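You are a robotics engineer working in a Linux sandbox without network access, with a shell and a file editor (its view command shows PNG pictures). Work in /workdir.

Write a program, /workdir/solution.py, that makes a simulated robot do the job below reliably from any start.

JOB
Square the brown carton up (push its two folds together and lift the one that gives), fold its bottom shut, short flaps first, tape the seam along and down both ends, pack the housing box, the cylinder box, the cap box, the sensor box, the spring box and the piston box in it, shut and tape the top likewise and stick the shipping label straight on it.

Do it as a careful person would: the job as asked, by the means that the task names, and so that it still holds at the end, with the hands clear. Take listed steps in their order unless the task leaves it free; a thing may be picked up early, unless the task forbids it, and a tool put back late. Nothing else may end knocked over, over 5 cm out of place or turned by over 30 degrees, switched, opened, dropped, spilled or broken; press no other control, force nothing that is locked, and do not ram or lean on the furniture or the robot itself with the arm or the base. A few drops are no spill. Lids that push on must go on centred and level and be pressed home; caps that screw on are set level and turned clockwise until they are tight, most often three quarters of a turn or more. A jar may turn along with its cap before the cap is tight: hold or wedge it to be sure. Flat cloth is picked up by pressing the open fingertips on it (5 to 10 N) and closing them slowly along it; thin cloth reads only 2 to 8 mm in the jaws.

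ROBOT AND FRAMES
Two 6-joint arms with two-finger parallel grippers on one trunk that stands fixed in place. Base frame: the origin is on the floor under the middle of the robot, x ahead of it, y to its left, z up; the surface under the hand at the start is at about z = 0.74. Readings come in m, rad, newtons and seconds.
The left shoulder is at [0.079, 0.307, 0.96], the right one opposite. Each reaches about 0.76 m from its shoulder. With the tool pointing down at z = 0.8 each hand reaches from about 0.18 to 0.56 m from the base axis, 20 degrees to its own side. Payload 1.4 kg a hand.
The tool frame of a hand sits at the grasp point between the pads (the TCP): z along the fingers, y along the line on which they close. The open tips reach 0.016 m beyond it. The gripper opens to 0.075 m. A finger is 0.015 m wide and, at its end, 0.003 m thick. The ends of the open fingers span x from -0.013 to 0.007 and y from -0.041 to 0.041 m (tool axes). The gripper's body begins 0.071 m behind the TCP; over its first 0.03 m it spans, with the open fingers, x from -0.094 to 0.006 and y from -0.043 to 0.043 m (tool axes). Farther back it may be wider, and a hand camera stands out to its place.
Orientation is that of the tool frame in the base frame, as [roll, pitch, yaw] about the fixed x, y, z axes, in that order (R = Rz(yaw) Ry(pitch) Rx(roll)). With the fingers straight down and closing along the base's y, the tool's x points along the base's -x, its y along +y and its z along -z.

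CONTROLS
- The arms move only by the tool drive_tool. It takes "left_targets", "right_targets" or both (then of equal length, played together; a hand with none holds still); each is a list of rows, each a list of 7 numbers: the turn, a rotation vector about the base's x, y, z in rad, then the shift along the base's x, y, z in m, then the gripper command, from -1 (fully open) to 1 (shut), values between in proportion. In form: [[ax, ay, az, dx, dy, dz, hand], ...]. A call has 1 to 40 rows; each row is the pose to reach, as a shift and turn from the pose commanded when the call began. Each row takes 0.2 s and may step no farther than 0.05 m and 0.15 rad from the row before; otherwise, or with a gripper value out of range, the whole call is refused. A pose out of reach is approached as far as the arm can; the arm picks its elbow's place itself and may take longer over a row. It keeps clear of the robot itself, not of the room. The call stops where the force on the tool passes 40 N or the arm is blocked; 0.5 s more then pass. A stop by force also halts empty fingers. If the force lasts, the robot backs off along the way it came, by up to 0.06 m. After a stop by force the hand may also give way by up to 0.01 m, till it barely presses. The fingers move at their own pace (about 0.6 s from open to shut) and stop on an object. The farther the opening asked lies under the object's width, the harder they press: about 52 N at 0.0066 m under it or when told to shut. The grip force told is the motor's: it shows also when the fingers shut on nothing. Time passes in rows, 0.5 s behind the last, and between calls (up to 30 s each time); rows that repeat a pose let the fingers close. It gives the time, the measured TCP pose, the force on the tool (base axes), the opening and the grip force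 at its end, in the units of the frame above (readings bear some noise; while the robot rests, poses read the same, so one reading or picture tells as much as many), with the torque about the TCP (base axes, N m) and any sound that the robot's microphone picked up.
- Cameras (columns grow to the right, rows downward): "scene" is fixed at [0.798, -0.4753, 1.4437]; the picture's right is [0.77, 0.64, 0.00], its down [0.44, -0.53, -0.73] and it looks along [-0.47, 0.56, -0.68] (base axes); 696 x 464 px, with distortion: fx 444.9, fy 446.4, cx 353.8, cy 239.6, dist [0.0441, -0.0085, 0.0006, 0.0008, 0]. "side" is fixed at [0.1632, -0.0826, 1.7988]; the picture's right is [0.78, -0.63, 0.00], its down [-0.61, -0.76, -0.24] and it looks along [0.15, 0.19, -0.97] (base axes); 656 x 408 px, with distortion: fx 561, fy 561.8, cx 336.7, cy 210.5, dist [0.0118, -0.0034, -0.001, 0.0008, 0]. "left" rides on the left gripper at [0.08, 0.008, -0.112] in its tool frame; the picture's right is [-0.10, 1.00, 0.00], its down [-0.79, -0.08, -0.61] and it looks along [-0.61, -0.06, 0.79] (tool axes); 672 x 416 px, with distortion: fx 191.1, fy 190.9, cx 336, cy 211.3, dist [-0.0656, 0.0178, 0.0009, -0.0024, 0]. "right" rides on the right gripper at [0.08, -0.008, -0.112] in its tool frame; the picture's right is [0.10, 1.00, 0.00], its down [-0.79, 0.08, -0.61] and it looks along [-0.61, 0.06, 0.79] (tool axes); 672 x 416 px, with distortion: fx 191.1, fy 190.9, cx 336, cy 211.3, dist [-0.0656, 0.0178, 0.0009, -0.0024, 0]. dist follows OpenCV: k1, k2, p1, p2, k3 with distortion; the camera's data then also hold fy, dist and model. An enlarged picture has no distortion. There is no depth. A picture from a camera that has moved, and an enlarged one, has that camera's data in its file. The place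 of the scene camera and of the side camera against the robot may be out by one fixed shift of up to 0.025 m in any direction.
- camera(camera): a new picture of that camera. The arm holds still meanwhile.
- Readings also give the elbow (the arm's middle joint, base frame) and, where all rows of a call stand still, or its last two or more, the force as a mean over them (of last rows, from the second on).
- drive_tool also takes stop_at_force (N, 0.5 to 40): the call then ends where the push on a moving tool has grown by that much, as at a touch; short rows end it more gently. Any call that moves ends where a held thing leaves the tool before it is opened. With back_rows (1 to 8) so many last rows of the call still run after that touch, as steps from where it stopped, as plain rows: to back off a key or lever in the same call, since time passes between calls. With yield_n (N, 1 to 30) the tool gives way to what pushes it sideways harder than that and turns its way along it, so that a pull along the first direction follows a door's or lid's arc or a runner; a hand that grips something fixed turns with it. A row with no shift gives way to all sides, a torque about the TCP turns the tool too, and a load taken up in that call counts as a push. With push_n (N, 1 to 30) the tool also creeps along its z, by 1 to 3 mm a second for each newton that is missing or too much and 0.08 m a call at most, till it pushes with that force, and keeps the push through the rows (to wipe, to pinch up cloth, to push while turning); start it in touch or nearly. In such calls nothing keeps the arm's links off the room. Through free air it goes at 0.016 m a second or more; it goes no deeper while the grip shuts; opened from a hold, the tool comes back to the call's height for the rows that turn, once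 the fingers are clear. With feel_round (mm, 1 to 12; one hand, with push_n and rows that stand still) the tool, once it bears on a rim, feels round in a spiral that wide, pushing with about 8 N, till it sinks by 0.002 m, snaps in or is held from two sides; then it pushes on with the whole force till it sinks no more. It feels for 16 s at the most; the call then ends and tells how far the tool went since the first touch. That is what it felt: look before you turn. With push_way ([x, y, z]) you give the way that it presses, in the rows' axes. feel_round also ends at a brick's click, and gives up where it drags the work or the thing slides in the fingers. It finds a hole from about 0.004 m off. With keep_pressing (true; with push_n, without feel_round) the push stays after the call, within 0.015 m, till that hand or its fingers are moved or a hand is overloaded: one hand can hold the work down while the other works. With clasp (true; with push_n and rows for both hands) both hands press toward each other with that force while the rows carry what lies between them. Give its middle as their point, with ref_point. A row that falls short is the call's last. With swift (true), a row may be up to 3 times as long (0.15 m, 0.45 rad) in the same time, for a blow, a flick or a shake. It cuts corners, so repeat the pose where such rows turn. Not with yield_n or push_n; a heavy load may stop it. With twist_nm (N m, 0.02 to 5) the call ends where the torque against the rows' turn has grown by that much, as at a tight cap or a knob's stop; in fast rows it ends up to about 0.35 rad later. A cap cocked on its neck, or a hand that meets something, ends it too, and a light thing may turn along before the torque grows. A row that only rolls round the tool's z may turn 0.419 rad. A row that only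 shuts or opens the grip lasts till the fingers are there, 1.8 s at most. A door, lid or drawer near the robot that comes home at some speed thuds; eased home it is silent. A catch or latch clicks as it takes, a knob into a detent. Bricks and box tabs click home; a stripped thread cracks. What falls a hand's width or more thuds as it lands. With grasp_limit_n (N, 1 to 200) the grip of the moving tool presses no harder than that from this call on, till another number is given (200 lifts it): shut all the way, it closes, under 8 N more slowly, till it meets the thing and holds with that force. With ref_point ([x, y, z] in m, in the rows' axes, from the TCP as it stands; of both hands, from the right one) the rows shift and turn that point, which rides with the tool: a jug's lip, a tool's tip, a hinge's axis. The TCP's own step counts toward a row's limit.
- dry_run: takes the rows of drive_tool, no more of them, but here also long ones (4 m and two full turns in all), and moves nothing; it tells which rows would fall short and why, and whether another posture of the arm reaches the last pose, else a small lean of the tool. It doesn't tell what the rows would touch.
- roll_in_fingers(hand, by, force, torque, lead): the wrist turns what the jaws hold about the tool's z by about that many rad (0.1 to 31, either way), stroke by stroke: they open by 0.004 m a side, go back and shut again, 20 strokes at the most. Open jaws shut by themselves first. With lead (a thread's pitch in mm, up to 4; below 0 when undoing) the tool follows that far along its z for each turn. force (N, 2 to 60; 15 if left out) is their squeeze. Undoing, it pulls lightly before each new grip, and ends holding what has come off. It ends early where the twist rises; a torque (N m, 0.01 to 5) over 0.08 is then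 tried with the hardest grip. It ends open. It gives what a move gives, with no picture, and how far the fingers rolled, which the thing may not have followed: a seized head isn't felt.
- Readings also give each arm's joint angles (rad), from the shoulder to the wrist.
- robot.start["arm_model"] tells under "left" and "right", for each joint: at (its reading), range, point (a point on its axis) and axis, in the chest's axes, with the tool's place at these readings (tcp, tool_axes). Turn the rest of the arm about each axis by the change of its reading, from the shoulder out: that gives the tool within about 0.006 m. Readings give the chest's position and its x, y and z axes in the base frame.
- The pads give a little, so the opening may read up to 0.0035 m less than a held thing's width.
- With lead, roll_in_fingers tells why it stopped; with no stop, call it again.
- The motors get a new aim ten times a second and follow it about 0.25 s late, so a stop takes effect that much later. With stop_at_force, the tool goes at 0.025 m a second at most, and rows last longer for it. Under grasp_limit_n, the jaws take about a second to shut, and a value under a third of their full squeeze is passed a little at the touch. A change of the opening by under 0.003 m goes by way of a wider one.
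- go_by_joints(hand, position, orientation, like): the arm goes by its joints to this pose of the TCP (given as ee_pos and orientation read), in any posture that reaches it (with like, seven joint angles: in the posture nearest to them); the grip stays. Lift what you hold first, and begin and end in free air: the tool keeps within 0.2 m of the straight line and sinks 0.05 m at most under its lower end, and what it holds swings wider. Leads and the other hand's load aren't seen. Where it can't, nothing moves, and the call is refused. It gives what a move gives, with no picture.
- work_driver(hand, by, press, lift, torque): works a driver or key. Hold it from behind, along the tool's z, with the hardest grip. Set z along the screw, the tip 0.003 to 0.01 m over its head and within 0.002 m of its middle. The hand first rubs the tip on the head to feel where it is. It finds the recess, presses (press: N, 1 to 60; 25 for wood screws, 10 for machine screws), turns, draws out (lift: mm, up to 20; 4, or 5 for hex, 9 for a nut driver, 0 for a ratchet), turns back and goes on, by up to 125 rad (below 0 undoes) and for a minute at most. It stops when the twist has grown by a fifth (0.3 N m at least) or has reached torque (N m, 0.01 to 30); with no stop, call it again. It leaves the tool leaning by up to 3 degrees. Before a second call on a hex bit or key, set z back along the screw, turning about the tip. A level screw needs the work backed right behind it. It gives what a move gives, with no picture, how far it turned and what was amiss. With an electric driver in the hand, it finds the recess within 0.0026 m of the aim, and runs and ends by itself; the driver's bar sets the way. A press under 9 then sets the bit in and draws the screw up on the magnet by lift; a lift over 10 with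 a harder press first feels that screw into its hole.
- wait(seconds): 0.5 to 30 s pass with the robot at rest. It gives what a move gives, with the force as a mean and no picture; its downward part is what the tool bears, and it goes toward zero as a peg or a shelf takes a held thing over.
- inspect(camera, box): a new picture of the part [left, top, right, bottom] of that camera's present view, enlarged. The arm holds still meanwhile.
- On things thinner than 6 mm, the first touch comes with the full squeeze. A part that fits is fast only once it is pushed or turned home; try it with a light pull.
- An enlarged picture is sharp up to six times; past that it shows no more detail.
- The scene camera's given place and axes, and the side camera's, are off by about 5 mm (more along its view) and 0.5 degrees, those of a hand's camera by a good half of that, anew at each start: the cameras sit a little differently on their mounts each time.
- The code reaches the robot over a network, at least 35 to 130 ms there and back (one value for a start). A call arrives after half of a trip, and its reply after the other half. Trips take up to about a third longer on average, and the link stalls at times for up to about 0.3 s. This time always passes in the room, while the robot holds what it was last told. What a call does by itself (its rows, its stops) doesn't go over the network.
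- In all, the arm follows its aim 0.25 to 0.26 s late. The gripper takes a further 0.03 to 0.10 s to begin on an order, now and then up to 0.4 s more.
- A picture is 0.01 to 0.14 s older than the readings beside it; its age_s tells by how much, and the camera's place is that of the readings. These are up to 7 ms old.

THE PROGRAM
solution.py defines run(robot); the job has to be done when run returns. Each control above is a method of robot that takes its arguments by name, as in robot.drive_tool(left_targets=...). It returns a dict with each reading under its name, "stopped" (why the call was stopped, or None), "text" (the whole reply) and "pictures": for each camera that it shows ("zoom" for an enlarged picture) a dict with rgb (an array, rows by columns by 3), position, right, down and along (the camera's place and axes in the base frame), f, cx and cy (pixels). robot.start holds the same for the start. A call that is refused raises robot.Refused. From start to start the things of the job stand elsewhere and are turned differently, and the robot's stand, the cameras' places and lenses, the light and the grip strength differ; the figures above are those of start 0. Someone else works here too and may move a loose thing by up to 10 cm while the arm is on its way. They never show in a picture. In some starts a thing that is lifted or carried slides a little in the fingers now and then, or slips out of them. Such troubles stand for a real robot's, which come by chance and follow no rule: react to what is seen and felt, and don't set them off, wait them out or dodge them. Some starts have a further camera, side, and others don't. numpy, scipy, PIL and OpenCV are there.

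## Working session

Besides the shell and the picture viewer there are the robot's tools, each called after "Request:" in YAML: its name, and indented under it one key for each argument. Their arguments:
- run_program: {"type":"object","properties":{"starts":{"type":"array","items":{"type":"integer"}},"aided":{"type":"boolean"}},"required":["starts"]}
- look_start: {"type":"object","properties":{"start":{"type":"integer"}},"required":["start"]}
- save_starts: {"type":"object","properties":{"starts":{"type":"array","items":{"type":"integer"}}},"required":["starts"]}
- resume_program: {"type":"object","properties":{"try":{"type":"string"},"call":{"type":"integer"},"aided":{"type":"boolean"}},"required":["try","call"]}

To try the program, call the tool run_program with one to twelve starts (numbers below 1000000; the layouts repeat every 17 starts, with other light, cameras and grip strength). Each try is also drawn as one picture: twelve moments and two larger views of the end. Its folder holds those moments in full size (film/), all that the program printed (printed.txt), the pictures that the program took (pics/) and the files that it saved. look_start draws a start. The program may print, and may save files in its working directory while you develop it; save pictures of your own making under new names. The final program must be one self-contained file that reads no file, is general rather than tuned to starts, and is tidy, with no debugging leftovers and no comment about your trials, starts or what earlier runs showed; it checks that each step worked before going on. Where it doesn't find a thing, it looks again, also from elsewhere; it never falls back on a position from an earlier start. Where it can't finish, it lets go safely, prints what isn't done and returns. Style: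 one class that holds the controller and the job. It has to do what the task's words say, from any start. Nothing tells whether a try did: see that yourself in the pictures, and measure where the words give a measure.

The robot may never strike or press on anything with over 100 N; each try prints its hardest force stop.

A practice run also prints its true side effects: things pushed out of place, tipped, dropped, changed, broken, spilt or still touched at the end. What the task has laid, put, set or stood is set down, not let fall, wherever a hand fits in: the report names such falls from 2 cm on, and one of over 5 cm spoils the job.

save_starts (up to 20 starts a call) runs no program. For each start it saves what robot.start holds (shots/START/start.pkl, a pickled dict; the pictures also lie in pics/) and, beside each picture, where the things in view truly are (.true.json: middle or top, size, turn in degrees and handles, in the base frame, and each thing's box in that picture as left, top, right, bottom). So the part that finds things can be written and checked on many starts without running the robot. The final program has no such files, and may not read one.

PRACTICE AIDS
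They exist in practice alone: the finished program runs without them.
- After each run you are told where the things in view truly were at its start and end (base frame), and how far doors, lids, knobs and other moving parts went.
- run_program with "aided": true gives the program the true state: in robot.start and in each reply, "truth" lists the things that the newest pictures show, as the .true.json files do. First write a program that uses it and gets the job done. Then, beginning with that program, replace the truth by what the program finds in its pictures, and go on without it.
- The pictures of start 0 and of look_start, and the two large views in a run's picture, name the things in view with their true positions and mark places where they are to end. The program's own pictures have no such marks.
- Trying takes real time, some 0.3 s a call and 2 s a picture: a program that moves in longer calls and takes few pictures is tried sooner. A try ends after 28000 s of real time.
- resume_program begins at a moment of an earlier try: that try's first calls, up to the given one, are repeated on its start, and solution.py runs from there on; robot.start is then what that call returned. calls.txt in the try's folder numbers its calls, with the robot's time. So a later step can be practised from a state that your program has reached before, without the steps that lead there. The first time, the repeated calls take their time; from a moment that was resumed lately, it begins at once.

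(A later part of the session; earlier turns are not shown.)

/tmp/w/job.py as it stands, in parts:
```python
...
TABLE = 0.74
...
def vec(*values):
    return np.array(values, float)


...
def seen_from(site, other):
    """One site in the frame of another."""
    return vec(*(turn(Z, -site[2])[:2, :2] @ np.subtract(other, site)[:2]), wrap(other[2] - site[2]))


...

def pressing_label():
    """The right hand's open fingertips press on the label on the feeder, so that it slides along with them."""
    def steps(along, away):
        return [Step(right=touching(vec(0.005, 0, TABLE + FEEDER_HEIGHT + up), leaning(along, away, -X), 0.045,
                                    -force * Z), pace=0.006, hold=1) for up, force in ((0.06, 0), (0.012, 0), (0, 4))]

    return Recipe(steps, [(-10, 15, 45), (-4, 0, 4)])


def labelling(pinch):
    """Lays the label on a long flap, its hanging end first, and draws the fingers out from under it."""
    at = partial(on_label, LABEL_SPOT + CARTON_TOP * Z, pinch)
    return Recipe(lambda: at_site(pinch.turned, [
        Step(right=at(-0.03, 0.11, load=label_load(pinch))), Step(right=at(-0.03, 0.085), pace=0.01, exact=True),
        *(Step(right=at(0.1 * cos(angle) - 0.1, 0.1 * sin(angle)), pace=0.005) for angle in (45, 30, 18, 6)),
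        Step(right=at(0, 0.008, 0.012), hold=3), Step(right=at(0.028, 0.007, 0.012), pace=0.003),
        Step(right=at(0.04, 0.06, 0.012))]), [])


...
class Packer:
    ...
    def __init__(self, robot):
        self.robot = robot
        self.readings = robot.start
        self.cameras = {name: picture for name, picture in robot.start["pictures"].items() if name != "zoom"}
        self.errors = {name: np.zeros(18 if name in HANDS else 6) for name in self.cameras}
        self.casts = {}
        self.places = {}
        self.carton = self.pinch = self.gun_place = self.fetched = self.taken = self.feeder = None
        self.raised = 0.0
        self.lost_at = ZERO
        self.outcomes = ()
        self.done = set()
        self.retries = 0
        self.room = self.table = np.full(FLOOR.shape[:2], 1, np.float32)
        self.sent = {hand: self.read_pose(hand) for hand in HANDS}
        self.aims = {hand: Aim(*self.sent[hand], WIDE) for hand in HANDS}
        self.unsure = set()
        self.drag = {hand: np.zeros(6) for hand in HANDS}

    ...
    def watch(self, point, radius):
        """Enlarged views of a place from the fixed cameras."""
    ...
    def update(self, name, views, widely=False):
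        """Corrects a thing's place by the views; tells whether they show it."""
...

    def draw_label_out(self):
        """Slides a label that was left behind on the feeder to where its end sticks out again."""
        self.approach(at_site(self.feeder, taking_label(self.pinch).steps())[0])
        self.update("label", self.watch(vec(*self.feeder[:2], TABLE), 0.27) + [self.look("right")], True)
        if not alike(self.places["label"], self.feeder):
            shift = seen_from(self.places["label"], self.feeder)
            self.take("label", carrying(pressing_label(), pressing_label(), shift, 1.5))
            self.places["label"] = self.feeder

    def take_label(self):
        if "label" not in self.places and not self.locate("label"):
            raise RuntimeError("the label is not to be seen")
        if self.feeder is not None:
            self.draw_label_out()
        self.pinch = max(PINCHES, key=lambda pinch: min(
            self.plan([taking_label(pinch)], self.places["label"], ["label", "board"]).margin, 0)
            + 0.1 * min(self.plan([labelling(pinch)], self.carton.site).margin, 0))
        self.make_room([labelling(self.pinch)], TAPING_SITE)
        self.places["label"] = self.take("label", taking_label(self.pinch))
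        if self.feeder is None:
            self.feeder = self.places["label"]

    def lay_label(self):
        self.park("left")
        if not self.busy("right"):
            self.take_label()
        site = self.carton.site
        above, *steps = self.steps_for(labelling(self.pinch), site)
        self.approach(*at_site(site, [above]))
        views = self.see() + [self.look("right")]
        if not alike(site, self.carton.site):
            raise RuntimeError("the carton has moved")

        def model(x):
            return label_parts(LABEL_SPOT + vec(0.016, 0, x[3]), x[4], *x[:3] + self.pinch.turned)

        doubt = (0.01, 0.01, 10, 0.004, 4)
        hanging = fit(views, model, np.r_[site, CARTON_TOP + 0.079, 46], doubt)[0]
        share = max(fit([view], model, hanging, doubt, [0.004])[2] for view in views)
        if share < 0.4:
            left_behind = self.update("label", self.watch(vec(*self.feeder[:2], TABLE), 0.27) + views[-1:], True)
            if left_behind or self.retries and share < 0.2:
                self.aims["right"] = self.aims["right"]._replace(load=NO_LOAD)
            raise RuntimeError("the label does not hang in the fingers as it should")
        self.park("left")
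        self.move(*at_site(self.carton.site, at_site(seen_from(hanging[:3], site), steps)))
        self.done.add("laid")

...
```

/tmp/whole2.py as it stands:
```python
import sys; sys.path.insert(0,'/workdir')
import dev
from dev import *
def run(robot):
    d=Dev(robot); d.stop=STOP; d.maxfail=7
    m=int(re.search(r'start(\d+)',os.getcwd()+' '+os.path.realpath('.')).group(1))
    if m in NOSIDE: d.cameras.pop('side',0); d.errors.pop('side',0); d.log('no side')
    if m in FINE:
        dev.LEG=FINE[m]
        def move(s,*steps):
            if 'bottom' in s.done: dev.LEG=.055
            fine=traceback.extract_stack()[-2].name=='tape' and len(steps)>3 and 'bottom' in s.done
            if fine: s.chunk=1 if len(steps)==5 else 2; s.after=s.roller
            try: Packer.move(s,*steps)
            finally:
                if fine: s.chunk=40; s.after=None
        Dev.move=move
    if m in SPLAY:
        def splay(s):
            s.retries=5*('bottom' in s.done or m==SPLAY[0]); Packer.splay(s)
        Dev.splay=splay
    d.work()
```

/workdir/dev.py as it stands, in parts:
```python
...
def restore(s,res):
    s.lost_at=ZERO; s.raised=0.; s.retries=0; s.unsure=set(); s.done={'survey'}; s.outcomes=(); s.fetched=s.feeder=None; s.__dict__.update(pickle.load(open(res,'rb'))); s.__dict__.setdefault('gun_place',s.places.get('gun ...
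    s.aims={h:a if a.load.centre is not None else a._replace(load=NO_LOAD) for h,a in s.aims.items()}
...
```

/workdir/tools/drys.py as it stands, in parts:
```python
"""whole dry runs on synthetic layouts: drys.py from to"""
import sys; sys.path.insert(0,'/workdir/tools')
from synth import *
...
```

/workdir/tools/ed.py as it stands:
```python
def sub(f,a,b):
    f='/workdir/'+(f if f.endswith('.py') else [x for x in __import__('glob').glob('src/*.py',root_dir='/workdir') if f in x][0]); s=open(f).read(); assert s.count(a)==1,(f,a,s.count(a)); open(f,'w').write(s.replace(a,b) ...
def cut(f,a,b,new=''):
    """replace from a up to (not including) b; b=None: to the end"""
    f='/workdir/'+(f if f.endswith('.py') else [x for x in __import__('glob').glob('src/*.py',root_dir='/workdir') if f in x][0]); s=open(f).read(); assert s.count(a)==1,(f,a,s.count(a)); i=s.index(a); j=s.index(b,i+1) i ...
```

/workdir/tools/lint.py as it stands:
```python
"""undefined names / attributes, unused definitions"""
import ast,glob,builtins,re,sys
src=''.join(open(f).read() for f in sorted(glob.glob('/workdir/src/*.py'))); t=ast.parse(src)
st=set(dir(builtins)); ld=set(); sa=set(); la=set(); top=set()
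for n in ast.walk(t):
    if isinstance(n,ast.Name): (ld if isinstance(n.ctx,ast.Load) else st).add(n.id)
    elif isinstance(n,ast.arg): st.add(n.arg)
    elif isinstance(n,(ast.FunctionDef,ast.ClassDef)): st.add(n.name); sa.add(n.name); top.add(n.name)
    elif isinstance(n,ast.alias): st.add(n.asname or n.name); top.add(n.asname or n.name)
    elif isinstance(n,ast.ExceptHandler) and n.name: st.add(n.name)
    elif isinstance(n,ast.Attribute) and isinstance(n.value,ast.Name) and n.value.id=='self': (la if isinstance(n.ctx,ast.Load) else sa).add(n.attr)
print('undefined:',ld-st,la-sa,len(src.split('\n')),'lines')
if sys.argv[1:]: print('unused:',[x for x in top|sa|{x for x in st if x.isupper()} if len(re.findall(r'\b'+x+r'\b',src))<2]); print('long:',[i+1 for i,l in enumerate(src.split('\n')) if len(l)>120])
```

View /workdir/v/a.png

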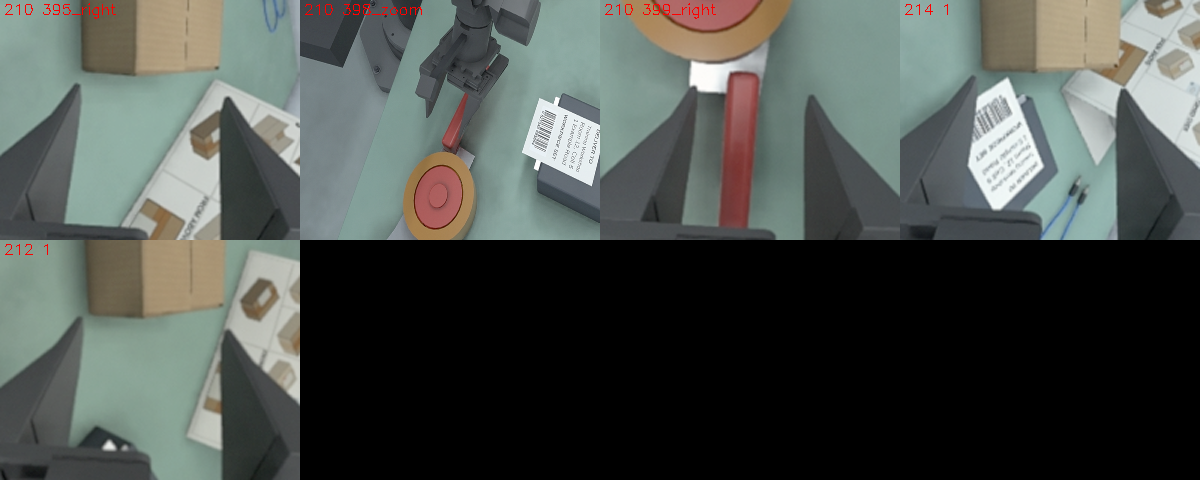

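```bash
cd /workdir; cat > /tmp/w/e3.py <<'E'
import sys; sys.path.insert(0,'/workdir/tools')
from ed import *
cut('e_moves','def pressing_label():','def labelling(pinch):')
cut('h_carton','    def draw_label_out(self):','    def take_label(self):')
sub('h_carton','''        if self.feeder is not None:
            self.draw_label_out()
''','''        if self.taken[0] == "label" and seen_from(self.taken[1], self.places["label"])[0] > 0.008:
            raise RuntimeError("the label's end no longer sticks out of the feeder")
''')
sub('h_carton','''        if self.feeder is None:
            self.feeder = self.places["label"]
''','')
sub('h_carton','''            left_behind = self.update("label", self.watch(vec(*self.feeder[:2], TABLE), 0.27) + views[-1:], True)
            if left_behind or self.retries and share < 0.2:
''','''            if self.update("label", self.watch(vec(*self.taken[1][:2], TABLE), 0.27) + views[-1:], True):
''')
sub('f_core',' = self.feeder = None',' = None')
sub('dev.py','s.fetched=s.feeder=None;','s.fetched=None;')
E
python3 /tmp/w/e3.py; python3 tools/lint.py x; diff <(cat /tmp/src_112/*.py) <(cat src/*.py); cd /tmp/w; timeout 400 python3 /workdir/tools/drys.py 0,1,2,3
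```

```text
undefined: set() {'lying', 'corner', 'upper', 'lower', 'site'} 2396 lines
unused: ['__init__']
long: []
903c903
<     def steps(*leans):
---
>     def steps(above, *leans):
910c910
<         return [both(0.04, 0.11), both(0.025), both(0.003, pace=0.01, exact=True), both(0, pace=0.005, hold=1)]
---
>         return [both(0.04, above), both(0.025), both(0.003, pace=0.01, exact=True), both(0, pace=0.005, hold=1)]
912c912
<     return Recipe(steps, [(28, 36, 45), (0, 25, 55)] * 2)
---
>     return Recipe(steps, [(0.04, 0.11, 0.112)] + [(28, 36, 45), (0, 25, 55)] * 2)
1210,1211c1210,1211
< def taping(centre, grasp=GUN_GRASP):
<     """Rolls tape up the right end, along the seam and down the left end, and cuts it off.
---
> def taping(centre, grasp=GUN_GRASP, aside=0.0):
>     """Rolls tape up the right end, along the seam and, so far `aside`, down the left end, and cuts it off.
1218c1218,1219
<             aim = holding(GUN_LOAD, grasp, vec(x, 0.003, centre + FACE + z), rot, ROLLER, vec(along, 0, up))
---
>             y = np.interp(x, (-END, -0.04, 0.04, END), (aside - 0.002, 0.004, 0.004, 0.006))
>             aim = holding(GUN_LOAD, grasp, vec(x, y, centre + FACE + z), rot, ROLLER, vec(along, 0, up))
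1240c1241
<                 roll(-out, -0.012, 40, 8, -0.5, left=back(back_y, -3), exact=True),
---
>                 roll(-out, -0.012, 40, 8, -0.5, left=back(back_y, -3), hold=2),
2203c2204,2205
<         above, hold, *steps = at_site(site, self.steps_for(taping(centre, grasp), site))
---
>         aside = 0.008 * (self.retries > 1) * (-1) ** (self.retries + 1)
>         above, hold, *steps = at_site(site, self.steps_for(taping(centre, grasp, aside), site))
2272a2275,2285
>     def take_label(self):
>         if "label" not in self.places and not self.locate("label"):
>             raise RuntimeError("the label is not to be seen")
>         if self.taken[0] == "label" and seen_from(self.taken[1], self.places["label"])[0] > 0.008:
>             raise RuntimeError("the label's end no longer sticks out of the feeder")
>         self.pinch = max(PINCHES, key=lambda pinch: min(
>             self.plan([taking_label(pinch)], self.places["label"], ["label", "board"]).margin, 0)
>             + 0.1 * min(self.plan([labelling(pinch)], self.carton.site).margin, 0))
>         self.make_room([labelling(self.pinch)], TAPING_SITE)
>         self.places["label"] = self.take("label", taking_label(self.pinch))
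> 
2276,2282c2289
<             if "label" not in self.places and not self.locate("label"):
<                 raise RuntimeError("the label is not to be seen")
<             self.pinch = max(PINCHES, key=lambda pinch: min(
<                 self.plan([taking_label(pinch)], self.places["label"], ["label", "board"]).margin, 0)
<                 + 0.1 * min(self.plan([labelling(pinch)], self.carton.site).margin, 0))
<             self.make_room([labelling(self.pinch)], TAPING_SITE)
<             self.places["label"] = self.take("label", taking_label(self.pinch))
---
>             self.take_label()
2297c2304
<             if self.retries and share < 0.2 and self.update("label", self.watch(vec(*self.taken[1][:2], TABLE), 0.27)):
---
>             if self.update("label", self.watch(vec(*self.taken[1][:2], TABLE), 0.27) + views[-1:], True):
1 L1 142s FAIL square_up RuntimeError('the carton did not open') square_up:2017
0 L0 159s FAIL square_up RuntimeError('the carton did not open') square_up:2017
2 L3 149s FAIL square_up RuntimeError('the carton did not open') square_up:2017
3 L5 166s FAIL square_up RuntimeError('the carton did not open') square_up:2017
```

```bash
cd /workdir; tail -n 2 /tmp/w/dry0.txt /tmp/w/dry1.txt | cut -c1-150; rm -rf /tmp/src_116; cp -r src /tmp/src_116; (cat /tmp/whole2.py; echo "STOP=None; NOSIDE=(227,231); FINE={}; SPLAY=()") > solution.py; df -h /workdir | tail -1
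```

```text
==> /tmp/w/dry0.txt <==
#227 press_l Re[1 0 4]
END []
==> /tmp/w/dry1.txt <==
#222 press_l Re[1 0 4]
END []
/dev/vda        252G   25G   57G  31% /
```

Request:
run_program:
  starts: [211,234,210,226,227,228,229,230,231,232,233]
  aided: true

```text
start 211: the program ran to its end; ended at 1697 s after 500 calls; force stops 0; side effects: none; picture: runs/116_start211/film.png
truly, at the start (base frame, m): housing box middle [0.525, 0.258, 0.763], turned -82.0 degrees; brown carton inside top [0.418, -0.123, 0.818], turned -92.0 degrees; cylinder box middle [0.539, 0.128, 0.765], turned -87.0 degrees; cap box middle [0.445, 0.249, 0.766], turned -85.0 degrees; sensor box middle [0.459, 0.12, 0.761], turned -81.0 degrees; spring box middle [0.373, 0.241, 0.762], turned -80.0 degrees; piston box middle [0.387, 0.112, 0.763], turned -86.0 degrees; shipping label middle [0.648, -0.504, 0.815], turned -71.0 degrees; brown carton left bottom flap middle [0.379, -0.086, 0.748], turned to 0.0 degrees (shut 90.0, open 0.0); brown carton front bottom flap middle [0.373, -0.121, 0.742], turned to 0.0 degrees (shut 90.0, open 0.0); order board middle [0.448, 0.181, 0.744], turned -84.0 degrees; brown carton back bottom flap middle [0.367, -0.271, 0.751], turned to 0.0 degrees (shut 90.0, open 0.0); brown carton left wall middle [0.458, -0.089, 0.748], turned to 2.0 degrees (shut 90.0, open 0.0); brown carton right bottom flap middle [0.37, -0.306, 0.744], turned to -0.0 degrees (shut 90.0, open 0.0); brown carton back wall middle [0.451, -0.274, 0.751], turned to 178.0 degrees (shut 90.0, open 0.0); brown carton left top flap middle [0.538, -0.093, 0.748], turned to 0.0 degrees (shut 90.0, open 0.0)
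truly, at the end (base frame, m): brown carton middle [0.505, -0.038, 0.787], turned -44.0 degrees; housing box middle [0.517, -0.114, 0.762], turned 135.0 degrees; brown carton inside top [0.451, -0.093, 0.748], turned -44.0 degrees; cylinder box middle [0.469, -0.149, 0.764], turned -43.0 degrees; cap box middle [0.403, -0.086, 0.765], turned 135.0 degrees; sensor box middle [0.454, -0.057, 0.759], turned 135.0 degrees; spring box middle [0.431, -0.122, 0.796], turned -46.0 degrees; piston box middle [0.474, -0.075, 0.79], turned -44.0 degrees; shipping label middle [0.481, -0.069, 0.835], turned 46.0 degrees; brown carton back wall middle [0.401, -0.152, 0.787], turned to 91.9 degrees (shut 90.0, open 0.0); brown carton back top flap middle [0.427, -0.124, 0.833], turned to 89.8 degrees (shut 90.0, open 0.0); order board middle [0.449, 0.182, 0.744], turned -83.0 degrees; brown carton right top flap middle [0.505, -0.147, 0.829], turned to 89.9 degrees (shut 90.0, open 0.0); brown carton back bottom flap middle [0.427, -0.124, 0.742], turned to 90.0 degrees (shut 90.0, open 0.0); brown carton left top flap middle [0.401, -0.043, 0.829], turned to 89.9 degrees (shut 90.0, open 0.0); red tape gun middle [0.476, -0.544, 0.769], turned -98.0 degrees
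truly, parts that move: brown carton left bottom flap turns from 90 (shut) to 0 (open) degrees: 0 at the start, -0.2 to 169.1 on the way, 89.7 at the end; brown carton front bottom flap turns from 90 (shut) to 0 (open) degrees: 0 at the start, -1.3 to 90.8 on the way, 90 at the end; brown carton back bottom flap turns from 90 (shut) to 0 (open) degrees: 0 at the start, -1.5 to 90.6 on the way, 90 at the end; brown carton left wall turns from 90 (shut) to 0 (open) degrees: 2 at the start, 2 to 90.6 on the way, 88.1 at the end; brown carton right bottom flap turns from 90 (shut) to 0 (open) degrees: -0 at the start, -0.1 to 172 on the way, 89.7 at the end; brown carton back wall turns from 90 (shut) to 0 (open) degrees: 178 at the start, 57.4 to 178 on the way, 91.9 at the end; brown carton left top flap turns from 90 (shut) to 0 (open) degrees: 0 at the start, -0.6 to 125.6 on the way, 89.9 at the end; brown carton right wall turns from 90 (shut) to 0 (open) degrees: 2 at the start, 2 to 122.6 on the way, 88.1 at the end

start 234: the program ran to its end; ended at 2008 s after 636 calls; force stops 0; side effects: none; picture: runs/116_start234/film.png
truly, at the start (base frame, m): brown carton middle [0.44, 0.041, 0.742], turned -99.0 degrees; housing box middle [0.477, 0.444, 0.763], turned -75.0 degrees; brown carton inside top [0.401, 0.046, 0.819], turned -99.0 degrees; cylinder box middle [0.506, 0.317, 0.765], turned -80.0 degrees; cap box middle [0.399, 0.426, 0.766], turned -78.0 degrees; sensor box middle [0.428, 0.299, 0.761], turned -74.0 degrees; spring box middle [0.328, 0.41, 0.762], turned -73.0 degrees; piston box middle [0.357, 0.283, 0.763], turned -79.0 degrees; shipping label middle [0.555, -0.285, 0.815], turned -74.0 degrees; brown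 carton back bottom flap middle [0.335, -0.095, 0.751], turned to 0.0 degrees (shut 90.0, open 0.0); brown carton front bottom flap middle [0.357, 0.053, 0.742], turned to 0.0 degrees (shut 90.0, open 0.0); brown carton right bottom flap middle [0.333, -0.13, 0.744], turned to -0.0 degrees (shut 90.0, open 0.0); brown carton left bottom flap middle [0.367, 0.087, 0.749], turned to 0.0 degrees (shut 90.0, open 0.0); order board middle [0.41, 0.359, 0.744], turned -77.0 degrees; brown carton back wall middle [0.418, -0.108, 0.751], turned to 178.0 degrees (shut 90.0, open 0.0); brown carton right wall middle [0.412, -0.143, 0.744], turned to 2.0 degrees (shut 90.0, open 0.0)
truly, at the end (base frame, m): brown carton middle [0.481, 0.073, 0.787], turned -34.0 degrees; housing box middle [0.504, 0.001, 0.762], turned 140.0 degrees; brown carton inside top [0.438, 0.009, 0.748], turned -34.0 degrees; cylinder box middle [0.469, -0.047, 0.764], turned -28.0 degrees; cap box middle [0.387, 0.005, 0.765], turned 143.0 degrees; sensor box middle [0.43, 0.049, 0.76], turned -33.0 degrees; piston box middle [0.457, 0.032, 0.79], turned -37.0 degrees; shipping label middle [0.419, -0.02, 0.835], turned -125.0 degrees; red tape gun middle [0.397, -0.365, 0.769], turned -92.0 degrees; order board middle [0.41, 0.359, 0.744], turned -77.0 degrees; brown carton left wall middle [0.348, 0.07, 0.787], turned to 87.4 degrees (shut 90.0, open 0.0); brown carton left top flap middle [0.38, 0.05, 0.829], turned to 89.8 degrees (shut 90.0, open 0.0); brown carton back wall middle [0.4, -0.058, 0.787], turned to 92.6 degrees (shut 90.0, open 0.0); label feeder middle [0.58, -0.278, 0.777], turned -74.0 degrees; brown carton back top flap middle [0.421, -0.026, 0.833], turned to 90.1 degrees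 (shut 90.0, open 0.0); brown carton front top flap middle [0.459, 0.041, 0.833], turned to 90.1 degrees (shut 90.0, open 0.0)
truly, parts that move: brown carton back bottom flap turns from 90 (shut) to 0 (open) degrees: 0 at the start, -1.2 to 90.4 on the way, 90 at the end; brown carton front bottom flap turns from 90 (shut) to 0 (open) degrees: 0 at the start, 0 to 90.7 on the way, 90 at the end; brown carton right bottom flap turns from 90 (shut) to 0 (open) degrees: -0 at the start, -0 to 165.4 on the way, 89.7 at the end; brown carton left bottom flap turns from 90 (shut) to 0 (open) degrees: 0 at the start, -0.4 to 171.5 on the way, 89.7 at the end; brown carton back wall turns from 90 (shut) to 0 (open) degrees: 178 at the start, 60.6 to 178 on the way, 92.6 at the end; brown carton right wall turns from 90 (shut) to 0 (open) degrees: 2 at the start, 2 to 119.4 on the way, 87.4 at the end; brown carton left wall turns from 90 (shut) to 0 (open) degrees: 2 at the start, 2 to 119.4 on the way, 87.4 at the end; brown carton back top flap turns from 90 (shut) to 0 (open) degrees: -0 at the start, -6 to 90.3 on the way, 90.1 at the end

start 210: the program ran to its end; ended at 1730 s after 551 calls; force stops 0; side effects: none; picture: runs/116_start210/film.png
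truly, at the start (base frame, m): housing box middle [0.507, 0.343, 0.763], turned -89.0 degrees; brown carton inside top [0.449, -0.066, 0.818], turned -93.0 degrees; cylinder box middle [0.505, 0.213, 0.765], turned -94.0 degrees; cap box middle [0.427, 0.344, 0.766], turned -92.0 degrees; sensor box middle [0.425, 0.214, 0.761], turned -88.0 degrees; spring box middle [0.354, 0.345, 0.762], turned -87.0 degrees; piston box middle [0.352, 0.215, 0.763], turned -93.0 degrees; shipping label middle [0.562, -0.453, 0.815], turned -98.0 degrees; order board middle [0.421, 0.276, 0.744], turned -91.0 degrees; brown carton left bottom flap middle [0.411, -0.029, 0.748], turned to 0.0 degrees (shut 90.0, open 0.0); brown carton front bottom flap middle [0.405, -0.063, 0.742], turned to 0.0 degrees (shut 90.0, open 0.0); brown carton back bottom flap middle [0.396, -0.213, 0.751], turned to 0.0 degrees (shut 90.0, open 0.0); brown carton left wall middle [0.49, -0.033, 0.748], turned to 2.0 degrees (shut 90.0, open 0.0); brown carton right bottom flap middle [0.398, -0.248, 0.744], turned to -0.0 degrees (shut 90.0, open 0.0); hose plug middle [0.598, 0.292, 0.746], turned 90.0 degrees; hose plug middle [0.598, 0.328, 0.746], turned -90.0 degrees
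truly, at the end (base frame, m): brown carton middle [0.478, 0.009, 0.787], turned -40.0 degrees; housing box middle [0.492, -0.066, 0.762], turned 136.0 degrees; brown carton inside top [0.429, -0.05, 0.748], turned -40.0 degrees; cylinder box middle [0.454, -0.112, 0.764], turned -39.0 degrees; cap box middle [0.384, -0.052, 0.765], turned -43.0 degrees; sensor box middle [0.421, -0.009, 0.76], turned 140.0 degrees; spring box middle [0.414, -0.082, 0.795], turned 141.0 degrees; piston box middle [0.451, -0.031, 0.791], turned 138.0 degrees; shipping label middle [0.406, -0.076, 0.835], turned -129.0 degrees; red tape gun middle [0.381, -0.516, 0.769], turned -110.0 degrees; order board middle [0.421, 0.276, 0.744], turned -91.0 degrees; brown carton back wall middle [0.383, -0.112, 0.787], turned to 91.7 degrees (shut 90.0, open 0.0); brown carton back top flap middle [0.408, -0.082, 0.833], turned to 90.1 degrees (shut 90.0, open 0.0); brown carton right top flap middle [0.487, -0.099, 0.829], turned to 89.9 degrees (shut 90.0, open 0.0); brown carton back bottom flap middle [0.408, -0.082, 0.742], turned to 90.0 degrees (shut 90.0, open 0.0); brown carton left wall middle [0.345, 0.02, 0.787], turned to 88.3 degrees (shut 90.0, open 0.0)
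truly, parts that move: brown carton left bottom flap turns from 90 (shut) to 0 (open) degrees: 0 at the start, -0.3 to 172 on the way, 89.7 at the end; brown carton front bottom flap turns from 90 (shut) to 0 (open) degrees: 0 at the start, 0 to 90.8 on the way, 90 at the end; brown carton back bottom flap turns from 90 (shut) to 0 (open) degrees: 0 at the start, -1.2 to 90.5 on the way, 90 at the end; brown carton left wall turns from 90 (shut) to 0 (open) degrees: 2 at the start, 2 to 91.2 on the way, 88.3 at the end; brown carton right bottom flap turns from 90 (shut) to 0 (open) degrees: -0 at the start, -0 to 165.4 on the way, 89.7 at the end; brown carton back wall turns from 90 (shut) to 0 (open) degrees: 178 at the start, 53.6 to 178 on the way, 91.7 at the end; brown carton right wall turns from 90 (shut) to 0 (open) degrees: 2 at the start, 2 to 126.4 on the way, 88.3 at the end; brown carton left top flap turns from 90 (shut) to 0 (open) degrees: 0 at the start, 0 to 114.6 on the way, 89.9 at the end

start 226: the program ran to its end; ended at 1466 s after 455 calls; force stops 0; side effects: none; picture: runs/116_start226/film.png
truly, at the start (base frame, m): housing box middle [0.559, 0.381, 0.763], turned -103.0 degrees; brown carton inside top [0.429, 0.017, 0.818], turned -93.0 degrees; cylinder box middle [0.526, 0.255, 0.765], turned -108.0 degrees; cap box middle [0.482, 0.401, 0.766], turned -106.0 degrees; sensor box middle [0.449, 0.275, 0.761], turned -102.0 degrees; spring box middle [0.411, 0.42, 0.762], turned -101.0 degrees; piston box middle [0.378, 0.294, 0.763], turned -107.0 degrees; shipping label middle [0.593, -0.413, 0.815], turned -107.0 degrees; brown carton back bottom flap middle [0.376, -0.13, 0.751], turned to 0.0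 degrees (shut 90.0, open 0.0); brown carton front bottom flap middle [0.385, 0.019, 0.742], turned to 0.0 degrees (shut 90.0, open 0.0); brown carton left bottom flap middle [0.391, 0.054, 0.748], turned to 0.0 degrees (shut 90.0, open 0.0); brown carton right bottom flap middle [0.378, -0.166, 0.744], turned to -0.0 degrees (shut 90.0, open 0.0); brown carton back wall middle [0.459, -0.135, 0.751], turned to 178.0 degrees (shut 90.0, open 0.0); brown carton left wall middle [0.47, 0.049, 0.748], turned to 2.0 degrees (shut 90.0, open 0.0); brown carton right wall middle [0.457, -0.171, 0.744], turned to 2.0 degrees (shut 90.0, open 0.0); order board middle [0.459, 0.337, 0.744], turned -105.0 degrees
truly, at the end (base frame, m): brown carton middle [0.472, -0.016, 0.787], turned -43.0 degrees; housing box middle [0.486, -0.088, 0.762], turned 133.0 degrees; brown carton inside top [0.42, -0.073, 0.748], turned -43.0 degrees; cylinder box middle [0.443, -0.133, 0.764], turned 140.0 degrees; cap box middle [0.372, -0.069, 0.765], turned 135.0 degrees; sensor box middle [0.417, -0.031, 0.76], turned -42.0 degrees; spring box middle [0.405, -0.106, 0.796], turned 138.0 degrees; piston box middle [0.441, -0.055, 0.79], turned -44.0 degrees; shipping label middle [0.397, -0.099, 0.835], turned -133.0 degrees; red tape gun middle [0.433, -0.461, 0.769], turned -82.0 degrees; order board middle [0.46, 0.337, 0.744], turned -105.0 degrees; brown carton back wall middle [0.371, -0.133, 0.787], turned to 92.1 degrees (shut 90.0, open 0.0); brown carton back top flap middle [0.397, -0.105, 0.833], turned to 90.1 degrees (shut 90.0, open 0.0); brown carton right top flap middle [0.475, -0.125, 0.829], turned to 89.9 degrees (shut 90.0, open 0.0); brown carton back bottom flap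 middle [0.397, -0.105, 0.742], turned to 90.0 degrees (shut 90.0, open 0.0); brown carton right wall middle [0.504, -0.151, 0.787], turned to 87.9 degrees (shut 90.0, open 0.0)
truly, parts that move: brown carton back bottom flap turns from 90 (shut) to 0 (open) degrees: 0 at the start, -1.1 to 90.5 on the way, 90 at the end; brown carton front bottom flap turns from 90 (shut) to 0 (open) degrees: 0 at the start, 0 to 90.7 on the way, 90 at the end; brown carton left bottom flap turns from 90 (shut) to 0 (open) degrees: 0 at the start, 0 to 171.7 on the way, 89.7 at the end; brown carton right bottom flap turns from 90 (shut) to 0 (open) degrees: -0 at the start, -0 to 167 on the way, 89.7 at the end; brown carton back wall turns from 90 (shut) to 0 (open) degrees: 178 at the start, 53.5 to 178 on the way, 92.1 at the end; brown carton left wall turns from 90 (shut) to 0 (open) degrees: 2 at the start, 2 to 90.6 on the way, 87.9 at the end; brown carton right wall turns from 90 (shut) to 0 (open) degrees: 2 at the start, 2 to 126.5 on the way, 87.9 at the end; brown carton back top flap turns from 90 (shut) to 0 (open) degrees: 0 at the start, -4.2 to 90.3 on the way, 90.1 at the end

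start 227: the program ran to its end; ended at 1491 s after 409 calls; force stops 0; side effects: none; picture: runs/116_start227/film.png
truly, at the start (base frame, m): brown carton middle [0.488, -0.068, 0.742], turned -93.0 degrees; housing box middle [0.507, 0.343, 0.763], turned -89.0 degrees; brown carton inside top [0.449, -0.066, 0.818], turned -93.0 degrees; cylinder box middle [0.505, 0.213, 0.765], turned -94.0 degrees; cap box middle [0.427, 0.344, 0.766], turned -92.0 degrees; sensor box middle [0.425, 0.214, 0.761], turned -88.0 degrees; spring box middle [0.354, 0.345, 0.762], turned -87.0 degrees; piston box middle [0.352, 0.215, 0.763], turned -93.0 degrees; shipping label middle [0.562, -0.453, 0.815], turned -98.0 degrees; brown carton front bottom flap middle [0.405, -0.063, 0.742], turned to 0.0 degrees (shut 90.0, open 0.0); brown carton left bottom flap middle [0.411, -0.029, 0.748], turned to 0.0 degrees (shut 90.0, open 0.0); order board middle [0.421, 0.276, 0.744], turned -91.0 degrees; brown carton back bottom flap middle [0.396, -0.213, 0.751], turned to 0.0 degrees (shut 90.0, open 0.0); brown carton left wall middle [0.49, -0.033, 0.748], turned to 2.0 degrees (shut 90.0, open 0.0); brown carton right bottom flap middle [0.398, -0.248, 0.744], turned to -0.0 degrees (shut 90.0, open 0.0); brown carton back wall middle [0.48, -0.218, 0.751], turned to 178.0 degrees (shut 90.0, open 0.0)
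truly, at the end (base frame, m): brown carton middle [0.488, -0.001, 0.787], turned -41.0 degrees; housing box middle [0.506, -0.073, 0.762], turned 131.0 degrees; brown carton inside top [0.437, -0.058, 0.748], turned -41.0 degrees; cylinder box middle [0.455, -0.133, 0.764], turned -32.0 degrees; cap box middle [0.37, -0.066, 0.765], turned -43.0 degrees; sensor box middle [0.432, -0.02, 0.76], turned 139.0 degrees; spring box middle [0.435, -0.067, 0.764], turned 141.0 degrees; piston box middle [0.464, -0.038, 0.791], turned 135.0 degrees; shipping label middle [0.415, -0.088, 0.835], turned -133.0 degrees; order board middle [0.421, 0.276, 0.744], turned -91.0 degrees; red tape gun middle [0.382, -0.519, 0.769], turned -106.0 degrees; brown carton back wall middle [0.39, -0.119, 0.787], turned to 92.3 degrees (shut 90.0, open 0.0); brown carton back top flap middle [0.416, -0.091, 0.833], turned to 89.7 degrees (shut 90.0, open 0.0); brown carton right top flap middle [0.493, -0.11, 0.829], turned to 89.9 degrees (shut 90.0, open 0.0); brown carton back bottom flap middle [0.416, -0.091, 0.742], turned to 90.0 degrees (shut 90.0, open 0.0); brown carton right wall middle [0.523, -0.134, 0.787], turned to 87.7 degrees (shut 90.0, open 0.0)
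truly, parts that move: brown carton front bottom flap turns from 90 (shut) to 0 (open) degrees: 0 at the start, 0 to 90.7 on the way, 90 at the end; brown carton left bottom flap turns from 90 (shut) to 0 (open) degrees: 0 at the start, -1 to 171.6 on the way, 89.7 at the end; brown carton back bottom flap turns from 90 (shut) to 0 (open) degrees: 0 at the start, -1.1 to 90 on the way, 90 at the end; brown carton left wall turns from 90 (shut) to 0 (open) degrees: 2 at the start, 2 to 90.5 on the way, 87.7 at the end; brown carton right bottom flap turns from 90 (shut) to 0 (open) degrees: -0 at the start, -0 to 165.3 on the way, 89.7 at the end; brown carton back wall turns from 90 (shut) to 0 (open) degrees: 178 at the start, 58.9 to 178 on the way, 92.3 at the end; brown carton left top flap turns from 90 (shut) to 0 (open) degrees: 0 at the start, 0 to 113.8 on the way, 89.9 at the end; brown carton front top flap turns from 90 (shut) to 0 (open) degrees: 0 at the start, -2 to 90.3 on the way, 90.2 at the end

start 228: the program ran to its end; ended at 1543 s after 469 calls; force stops 0; side effects: none; picture: runs/116_start228/film.png
truly, at the start (base frame, m): brown carton middle [0.457, -0.124, 0.742], turned -92.0 degrees; housing box middle [0.525, 0.258, 0.763], turned -82.0 degrees; brown carton inside top [0.418, -0.123, 0.818], turned -92.0 degrees; cylinder box middle [0.539, 0.128, 0.765], turned -87.0 degrees; cap box middle [0.445, 0.249, 0.766], turned -85.0 degrees; sensor box middle [0.459, 0.12, 0.761], turned -81.0 degrees; spring box middle [0.373, 0.241, 0.762], turned -80.0 degrees; piston box middle [0.387, 0.112, 0.763], turned -86.0 degrees; shipping label middle [0.648, -0.504, 0.815], turned -71.0 degrees; brown carton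 back bottom flap middle [0.367, -0.271, 0.751], turned to 0.0 degrees (shut 90.0, open 0.0); brown carton front bottom flap middle [0.373, -0.121, 0.742], turned to 0.0 degrees (shut 90.0, open 0.0); brown carton left bottom flap middle [0.379, -0.086, 0.748], turned to 0.0 degrees (shut 90.0, open 0.0); brown carton back wall middle [0.451, -0.274, 0.751], turned to 178.0 degrees (shut 90.0, open 0.0); brown carton left wall middle [0.458, -0.089, 0.748], turned to 2.0 degrees (shut 90.0, open 0.0); order board middle [0.448, 0.181, 0.744], turned -84.0 degrees; brown carton back top flap middle [0.535, -0.278, 0.751], turned to 0.0 degrees (shut 90.0, open 0.0)
truly, at the end (base frame, m): brown carton middle [0.502, -0.038, 0.787], turned -43.0 degrees; housing box middle [0.512, -0.109, 0.762], turned 131.0 degrees; brown carton inside top [0.449, -0.094, 0.748], turned -43.0 degrees; cylinder box middle [0.467, -0.151, 0.764], turned -37.0 degrees; cap box middle [0.398, -0.087, 0.765], turned 133.0 degrees; sensor box middle [0.444, -0.055, 0.76], turned 136.0 degrees; spring box middle [0.428, -0.121, 0.796], turned -43.0 degrees; piston box middle [0.468, -0.073, 0.79], turned -46.0 degrees; shipping label middle [0.477, -0.07, 0.835], turned 47.0 degrees; brown carton back wall middle [0.399, -0.152, 0.787], turned to 91.2 degrees (shut 90.0, open 0.0); brown carton back top flap middle [0.425, -0.124, 0.833], turned to 89.8 degrees (shut 90.0, open 0.0); order board middle [0.448, 0.181, 0.744], turned -84.0 degrees; brown carton right top flap middle [0.504, -0.145, 0.829], turned to 89.9 degrees (shut 90.0, open 0.0); brown carton left top flap middle [0.397, -0.044, 0.829], turned to 89.9 degrees (shut 90.0, open 0.0); brown carton back bottom flap middle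 [0.425, -0.124, 0.742], turned to 90.0 degrees (shut 90.0, open 0.0); red tape gun middle [0.48, -0.545, 0.769], turned -98.0 degrees
truly, parts that move: brown carton back bottom flap turns from 90 (shut) to 0 (open) degrees: 0 at the start, -1 to 90.8 on the way, 90 at the end; brown carton front bottom flap turns from 90 (shut) to 0 (open) degrees: 0 at the start, 0 to 90.9 on the way, 90 at the end; brown carton left bottom flap turns from 90 (shut) to 0 (open) degrees: 0 at the start, 0 to 171 on the way, 89.7 at the end; brown carton back wall turns from 90 (shut) to 0 (open) degrees: 178 at the start, 55.7 to 178 on the way, 91.2 at the end; brown carton left wall turns from 90 (shut) to 0 (open) degrees: 2 at the start, 2 to 91.3 on the way, 88.8 at the end; brown carton back top flap turns from 90 (shut) to 0 (open) degrees: 0 at the start, -3.9 to 90.3 on the way, 89.8 at the end; brown carton front top flap turns from 90 (shut) to 0 (open) degrees: 0 at the start, -0.2 to 90.3 on the way, 90.2 at the end; brown carton left top flap turns from 90 (shut) to 0 (open) degrees: 0 at the start, 0 to 125.4 on the way, 89.9 at the end

start 229: the program ran to its end; ended at 1448 s after 462 calls; force stops 0; side effects: none; picture: runs/116_start229/film.png
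truly, at the start (base frame, m): housing box middle [0.449, 0.144, 0.763], turned 171.0 degrees; brown carton inside top [0.409, -0.039, 0.818], turned -93.0 degrees; cylinder box middle [0.322, 0.17, 0.765], turned 166.0 degrees; cap box middle [0.465, 0.223, 0.766], turned 168.0 degrees; sensor box middle [0.337, 0.248, 0.761], turned 172.0 degrees; spring box middle [0.479, 0.294, 0.762], turned 173.0 degrees; piston box middle [0.351, 0.32, 0.763], turned 167.0 degrees; shipping label middle [0.57, -0.389, 0.815], turned -103.0 degrees; brown carton back bottom flap middle [0.357, -0.187, 0.751], turned to 0.0 degrees (shut 90.0, open 0.0); brown carton front bottom flap middle [0.365, -0.037, 0.742], turned to 0.0 degrees (shut 90.0, open 0.0); brown carton left bottom flap middle [0.371, -0.002, 0.748], turned to 0.0 degrees (shut 90.0, open 0.0); brown carton right bottom flap middle [0.359, -0.222, 0.744], turned to -0.0 degrees (shut 90.0, open 0.0); brown carton back wall middle [0.441, -0.191, 0.751], turned to 178.0 degrees (shut 90.0, open 0.0); brown carton left wall middle [0.45, -0.006, 0.748], turned to 2.0 degrees (shut 90.0, open 0.0); brown carton right wall middle [0.439, -0.226, 0.744], turned to 2.0 degrees (shut 90.0, open 0.0); order board middle [0.399, 0.241, 0.744], turned 169.0 degrees
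truly, at the end (base frame, m): brown carton middle [0.478, -0.055, 0.787], turned -47.0 degrees; housing box middle [0.48, -0.129, 0.762], turned 127.0 degrees; brown carton inside top [0.422, -0.107, 0.748], turned -47.0 degrees; cylinder box middle [0.437, -0.169, 0.764], turned 139.0 degrees; cap box middle [0.372, -0.102, 0.765], turned 129.0 degrees; sensor box middle [0.416, -0.064, 0.76], turned 133.0 degrees; spring box middle [0.399, -0.135, 0.796], turned 135.0 degrees; piston box middle [0.442, -0.089, 0.791], turned 131.0 degrees; shipping label middle [0.397, -0.131, 0.835], turned -137.0 degrees; brown carton back wall middle [0.368, -0.162, 0.787], turned to 91.8 degrees (shut 90.0, open 0.0); order board middle [0.399, 0.241, 0.744], turned 169.0 degrees; brown carton back top flap middle [0.396, -0.137, 0.833], turned to 90.1 degrees (shut 90.0, open 0.0); red tape gun middle [0.392, -0.532, 0.769], turned -97.0 degrees; brown carton right top flap middle [0.472, -0.164, 0.829], turned to 89.9 degrees (shut 90.0, open 0.0); brown carton right wall middle [0.499, -0.191, 0.787], turned to 88.2 degrees (shut 90.0, open 0.0); brown carton back bottom flap middle [0.396, -0.137, 0.742], turned to 90.0 degrees (shut 90.0, open 0.0)
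truly, parts that move: brown carton back bottom flap turns from 90 (shut) to 0 (open) degrees: 0 at the start, -1.1 to 90.6 on the way, 90 at the end; brown carton front bottom flap turns from 90 (shut) to 0 (open) degrees: 0 at the start, 0 to 90.8 on the way, 90 at the end; brown carton left bottom flap turns from 90 (shut) to 0 (open) degrees: 0 at the start, -0.5 to 171.8 on the way, 89.7 at the end; brown carton right bottom flap turns from 90 (shut) to 0 (open) degrees: -0 at the start, -0 to 169.5 on the way, 89.7 at the end; brown carton back wall turns from 90 (shut) to 0 (open) degrees: 178 at the start, 54.6 to 178 on the way, 91.8 at the end; brown carton left wall turns from 90 (shut) to 0 (open) degrees: 2 at the start, 2 to 91.6 on the way, 88.2 at the end; brown carton right wall turns from 90 (shut) to 0 (open) degrees: 2 at the start, 2 to 125.4 on the way, 88.2 at the end; brown carton left top flap turns from 90 (shut) to 0 (open) degrees: 0 at the start, -0.5 to 110.9 on the way, 89.9 at the end

start 230: the program ran to its end; ended at 1665 s after 526 calls; force stops 0; side effects: none; picture: runs/116_start230/film.png
truly, at the start (base frame, m): brown carton middle [0.432, -0.011, 0.742], turned -81.0 degrees; housing box middle [0.478, 0.394, 0.763], turned -73.0 degrees; brown carton inside top [0.392, -0.017, 0.818], turned -81.0 degrees; cylinder box middle [0.511, 0.268, 0.765], turned -78.0 degrees; cap box middle [0.401, 0.373, 0.766], turned -76.0 degrees; sensor box middle [0.434, 0.247, 0.761], turned -72.0 degrees; spring box middle [0.33, 0.355, 0.762], turned -71.0 degrees; piston box middle [0.363, 0.229, 0.763], turned -77.0 degrees; shipping label middle [0.53, -0.424, 0.815], turned -59.0 degrees; order board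 middle [0.413, 0.306, 0.744], turned -75.0 degrees; brown carton left bottom flap middle [0.347, 0.012, 0.748], turned to 0.0 degrees (shut 90.0, open 0.0); brown carton front bottom flap middle [0.349, -0.024, 0.742], turned to 0.0 degrees (shut 90.0, open 0.0); brown carton left wall middle [0.426, 0.023, 0.748], turned to 2.0 degrees (shut 90.0, open 0.0); brown carton back bottom flap middle [0.371, -0.172, 0.751], turned to 0.0 degrees (shut 90.0, open 0.0); brown carton right bottom flap middle [0.38, -0.206, 0.744], turned to -0.0 degrees (shut 90.0, open 0.0); brown carton back wall middle [0.454, -0.159, 0.751], turned to 178.0 degrees (shut 90.0, open 0.0)
truly, at the end (base frame, m): brown carton middle [0.476, -0.012, 0.787], turned -41.0 degrees; housing box middle [0.484, -0.085, 0.762], turned 133.0 degrees; brown carton inside top [0.426, -0.07, 0.748], turned -41.0 degrees; cylinder box middle [0.447, -0.127, 0.764], turned -34.0 degrees; cap box middle [0.374, -0.069, 0.765], turned 138.0 degrees; sensor box middle [0.418, -0.027, 0.76], turned -42.0 degrees; spring box middle [0.406, -0.101, 0.796], turned -40.0 degrees; piston box middle [0.439, -0.051, 0.79], turned 136.0 degrees; shipping label middle [0.453, -0.044, 0.835], turned 49.0 degrees; red tape gun middle [0.337, -0.424, 0.769], turned -81.0 degrees; order board middle [0.413, 0.306, 0.744], turned -75.0 degrees; brown carton back wall middle [0.376, -0.128, 0.787], turned to 90.2 degrees (shut 90.0, open 0.0); brown carton back top flap middle [0.401, -0.099, 0.833], turned to 90.0 degrees (shut 90.0, open 0.0); brown carton right top flap middle [0.482, -0.118, 0.829], turned to 89.9 degrees (shut 90.0, open 0.0); label feeder middle [0.552, -0.41, 0.777], turned -59.0 degrees; brown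 carton back bottom flap middle [0.401, -0.099, 0.742], turned to 90.0 degrees (shut 90.0, open 0.0)
truly, parts that move: brown carton left bottom flap turns from 90 (shut) to 0 (open) degrees: 0 at the start, -0.8 to 171.1 on the way, 89.7 at the end; brown carton front bottom flap turns from 90 (shut) to 0 (open) degrees: 0 at the start, -0.7 to 90.7 on the way, 90 at the end; brown carton left wall turns from 90 (shut) to 0 (open) degrees: 2 at the start, 2 to 90.4 on the way, 89.8 at the end; brown carton back bottom flap turns from 90 (shut) to 0 (open) degrees: 0 at the start, -1.4 to 90.8 on the way, 90 at the end; brown carton right bottom flap turns from 90 (shut) to 0 (open) degrees: -0 at the start, -0.2 to 172 on the way, 89.7 at the end; brown carton back wall turns from 90 (shut) to 0 (open) degrees: 178 at the start, 55 to 178 on the way, 90.2 at the end; brown carton left top flap turns from 90 (shut) to 0 (open) degrees: 0 at the start, 0 to 112.3 on the way, 89.9 at the end; brown carton front top flap turns from 90 (shut) to 0 (open) degrees: 0 at the start, -1 to 90.3 on the way, 90.2 at the end

start 231: the program ran to its end; ended at 1532 s after 430 calls; force stops 0; side effects: none; picture: runs/116_start231/film.png
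truly, at the start (base frame, m): brown carton middle [0.342, 0.166, 0.742], turned -91.0 degrees; housing box middle [0.381, 0.54, 0.763], turned -89.0 degrees; brown carton inside top [0.303, 0.167, 0.818], turned -91.0 degrees; cylinder box middle [0.379, 0.41, 0.765], turned -94.0 degrees; cap box middle [0.301, 0.542, 0.766], turned -92.0 degrees; sensor box middle [0.299, 0.412, 0.761], turned -88.0 degrees; spring box middle [0.228, 0.543, 0.762], turned -87.0 degrees; piston box middle [0.226, 0.413, 0.763], turned -93.0 degrees; shipping label middle [0.48, -0.303, 0.815], turned -110.0 degrees; brown carton back bottom flap middle [0.255, 0.018, 0.751], turned to 0.0 degrees (shut 90.0, open 0.0); brown carton back wall middle [0.339, 0.016, 0.751], turned to 178.0 degrees (shut 90.0, open 0.0); order board middle [0.295, 0.474, 0.744], turned -91.0 degrees; brown carton back top flap middle [0.423, 0.014, 0.751], turned to 0.0 degrees (shut 90.0, open 0.0); brown carton front bottom flap middle [0.259, 0.168, 0.742], turned to 0.1 degrees (shut 90.0, open 0.0); brown carton left bottom flap middle [0.263, 0.203, 0.748], turned to 0.0 degrees (shut 90.0, open 0.0); brown carton left wall middle [0.343, 0.201, 0.748], turned to 2.0 degrees (shut 90.0, open 0.0)
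truly, at the end (base frame, m): brown carton middle [0.471, -0.042, 0.787], turned -48.0 degrees; housing box middle [0.47, -0.114, 0.762], turned 123.0 degrees; cylinder box middle [0.431, -0.158, 0.764], turned 131.0 degrees; cap box middle [0.372, -0.09, 0.765], turned -49.0 degrees; sensor box middle [0.412, -0.046, 0.76], turned -51.0 degrees; spring box middle [0.388, -0.118, 0.796], turned 132.0 degrees; piston box middle [0.431, -0.077, 0.791], turned 129.0 degrees; shipping label middle [0.387, -0.12, 0.835], turned -138.0 degrees; red tape gun middle [0.307, -0.343, 0.769], turned -69.0 degrees; order board middle [0.295, 0.474, 0.744], turned -91.0 degrees; brown carton back wall middle [0.36, -0.148, 0.787], turned to 91.6 degrees (shut 90.0, open 0.0); brown carton back top flap middle [0.388, -0.123, 0.833], turned to 90.0 degrees (shut 90.0, open 0.0); label feeder middle [0.504, -0.312, 0.777], turned -110.0 degrees; brown carton right top flap middle [0.464, -0.15, 0.829], turned to 89.9 degrees (shut 90.0, open 0.0); hose plug middle [0.498, -0.422, 0.746], turned -90.0 degrees; hose plug middle [0.498, -0.458, 0.746], turned 90.0 degrees
truly, parts that move: brown carton back bottom flap turns from 90 (shut) to 0 (open) degrees: 0 at the start, -1.3 to 90.5 on the way, 90 at the end; brown carton back wall turns from 90 (shut) to 0 (open) degrees: 178 at the start, 54.1 to 178 on the way, 91.6 at the end; brown carton back top flap turns from 90 (shut) to 0 (open) degrees: 0 at the start, -5.8 to 90.3 on the way, 90 at the end; brown carton front bottom flap turns from 90 (shut) to 0 (open) degrees: 0.1 at the start, 0.1 to 90.8 on the way, 90 at the end; brown carton left bottom flap turns from 90 (shut) to 0 (open) degrees: 0 at the start, -0.8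 to 171.3 on the way, 89.7 at the end; brown carton left wall turns from 90 (shut) to 0 (open) degrees: 2 at the start, 2 to 90.7 on the way, 88.4 at the end; brown carton front top flap turns from 90 (shut) to 0 (open) degrees: 0.1 at the start, -0.7 to 90.3 on the way, 90.2 at the end; brown carton right wall turns from 90 (shut) to 0 (open) degrees: 2 at the start, 2 to 125.9 on the way, 88.4 at the end

start 232: the program ran to its end; ended at 1408 s after 441 calls; force stops 0; side effects: none; picture: runs/116_start232/film.png
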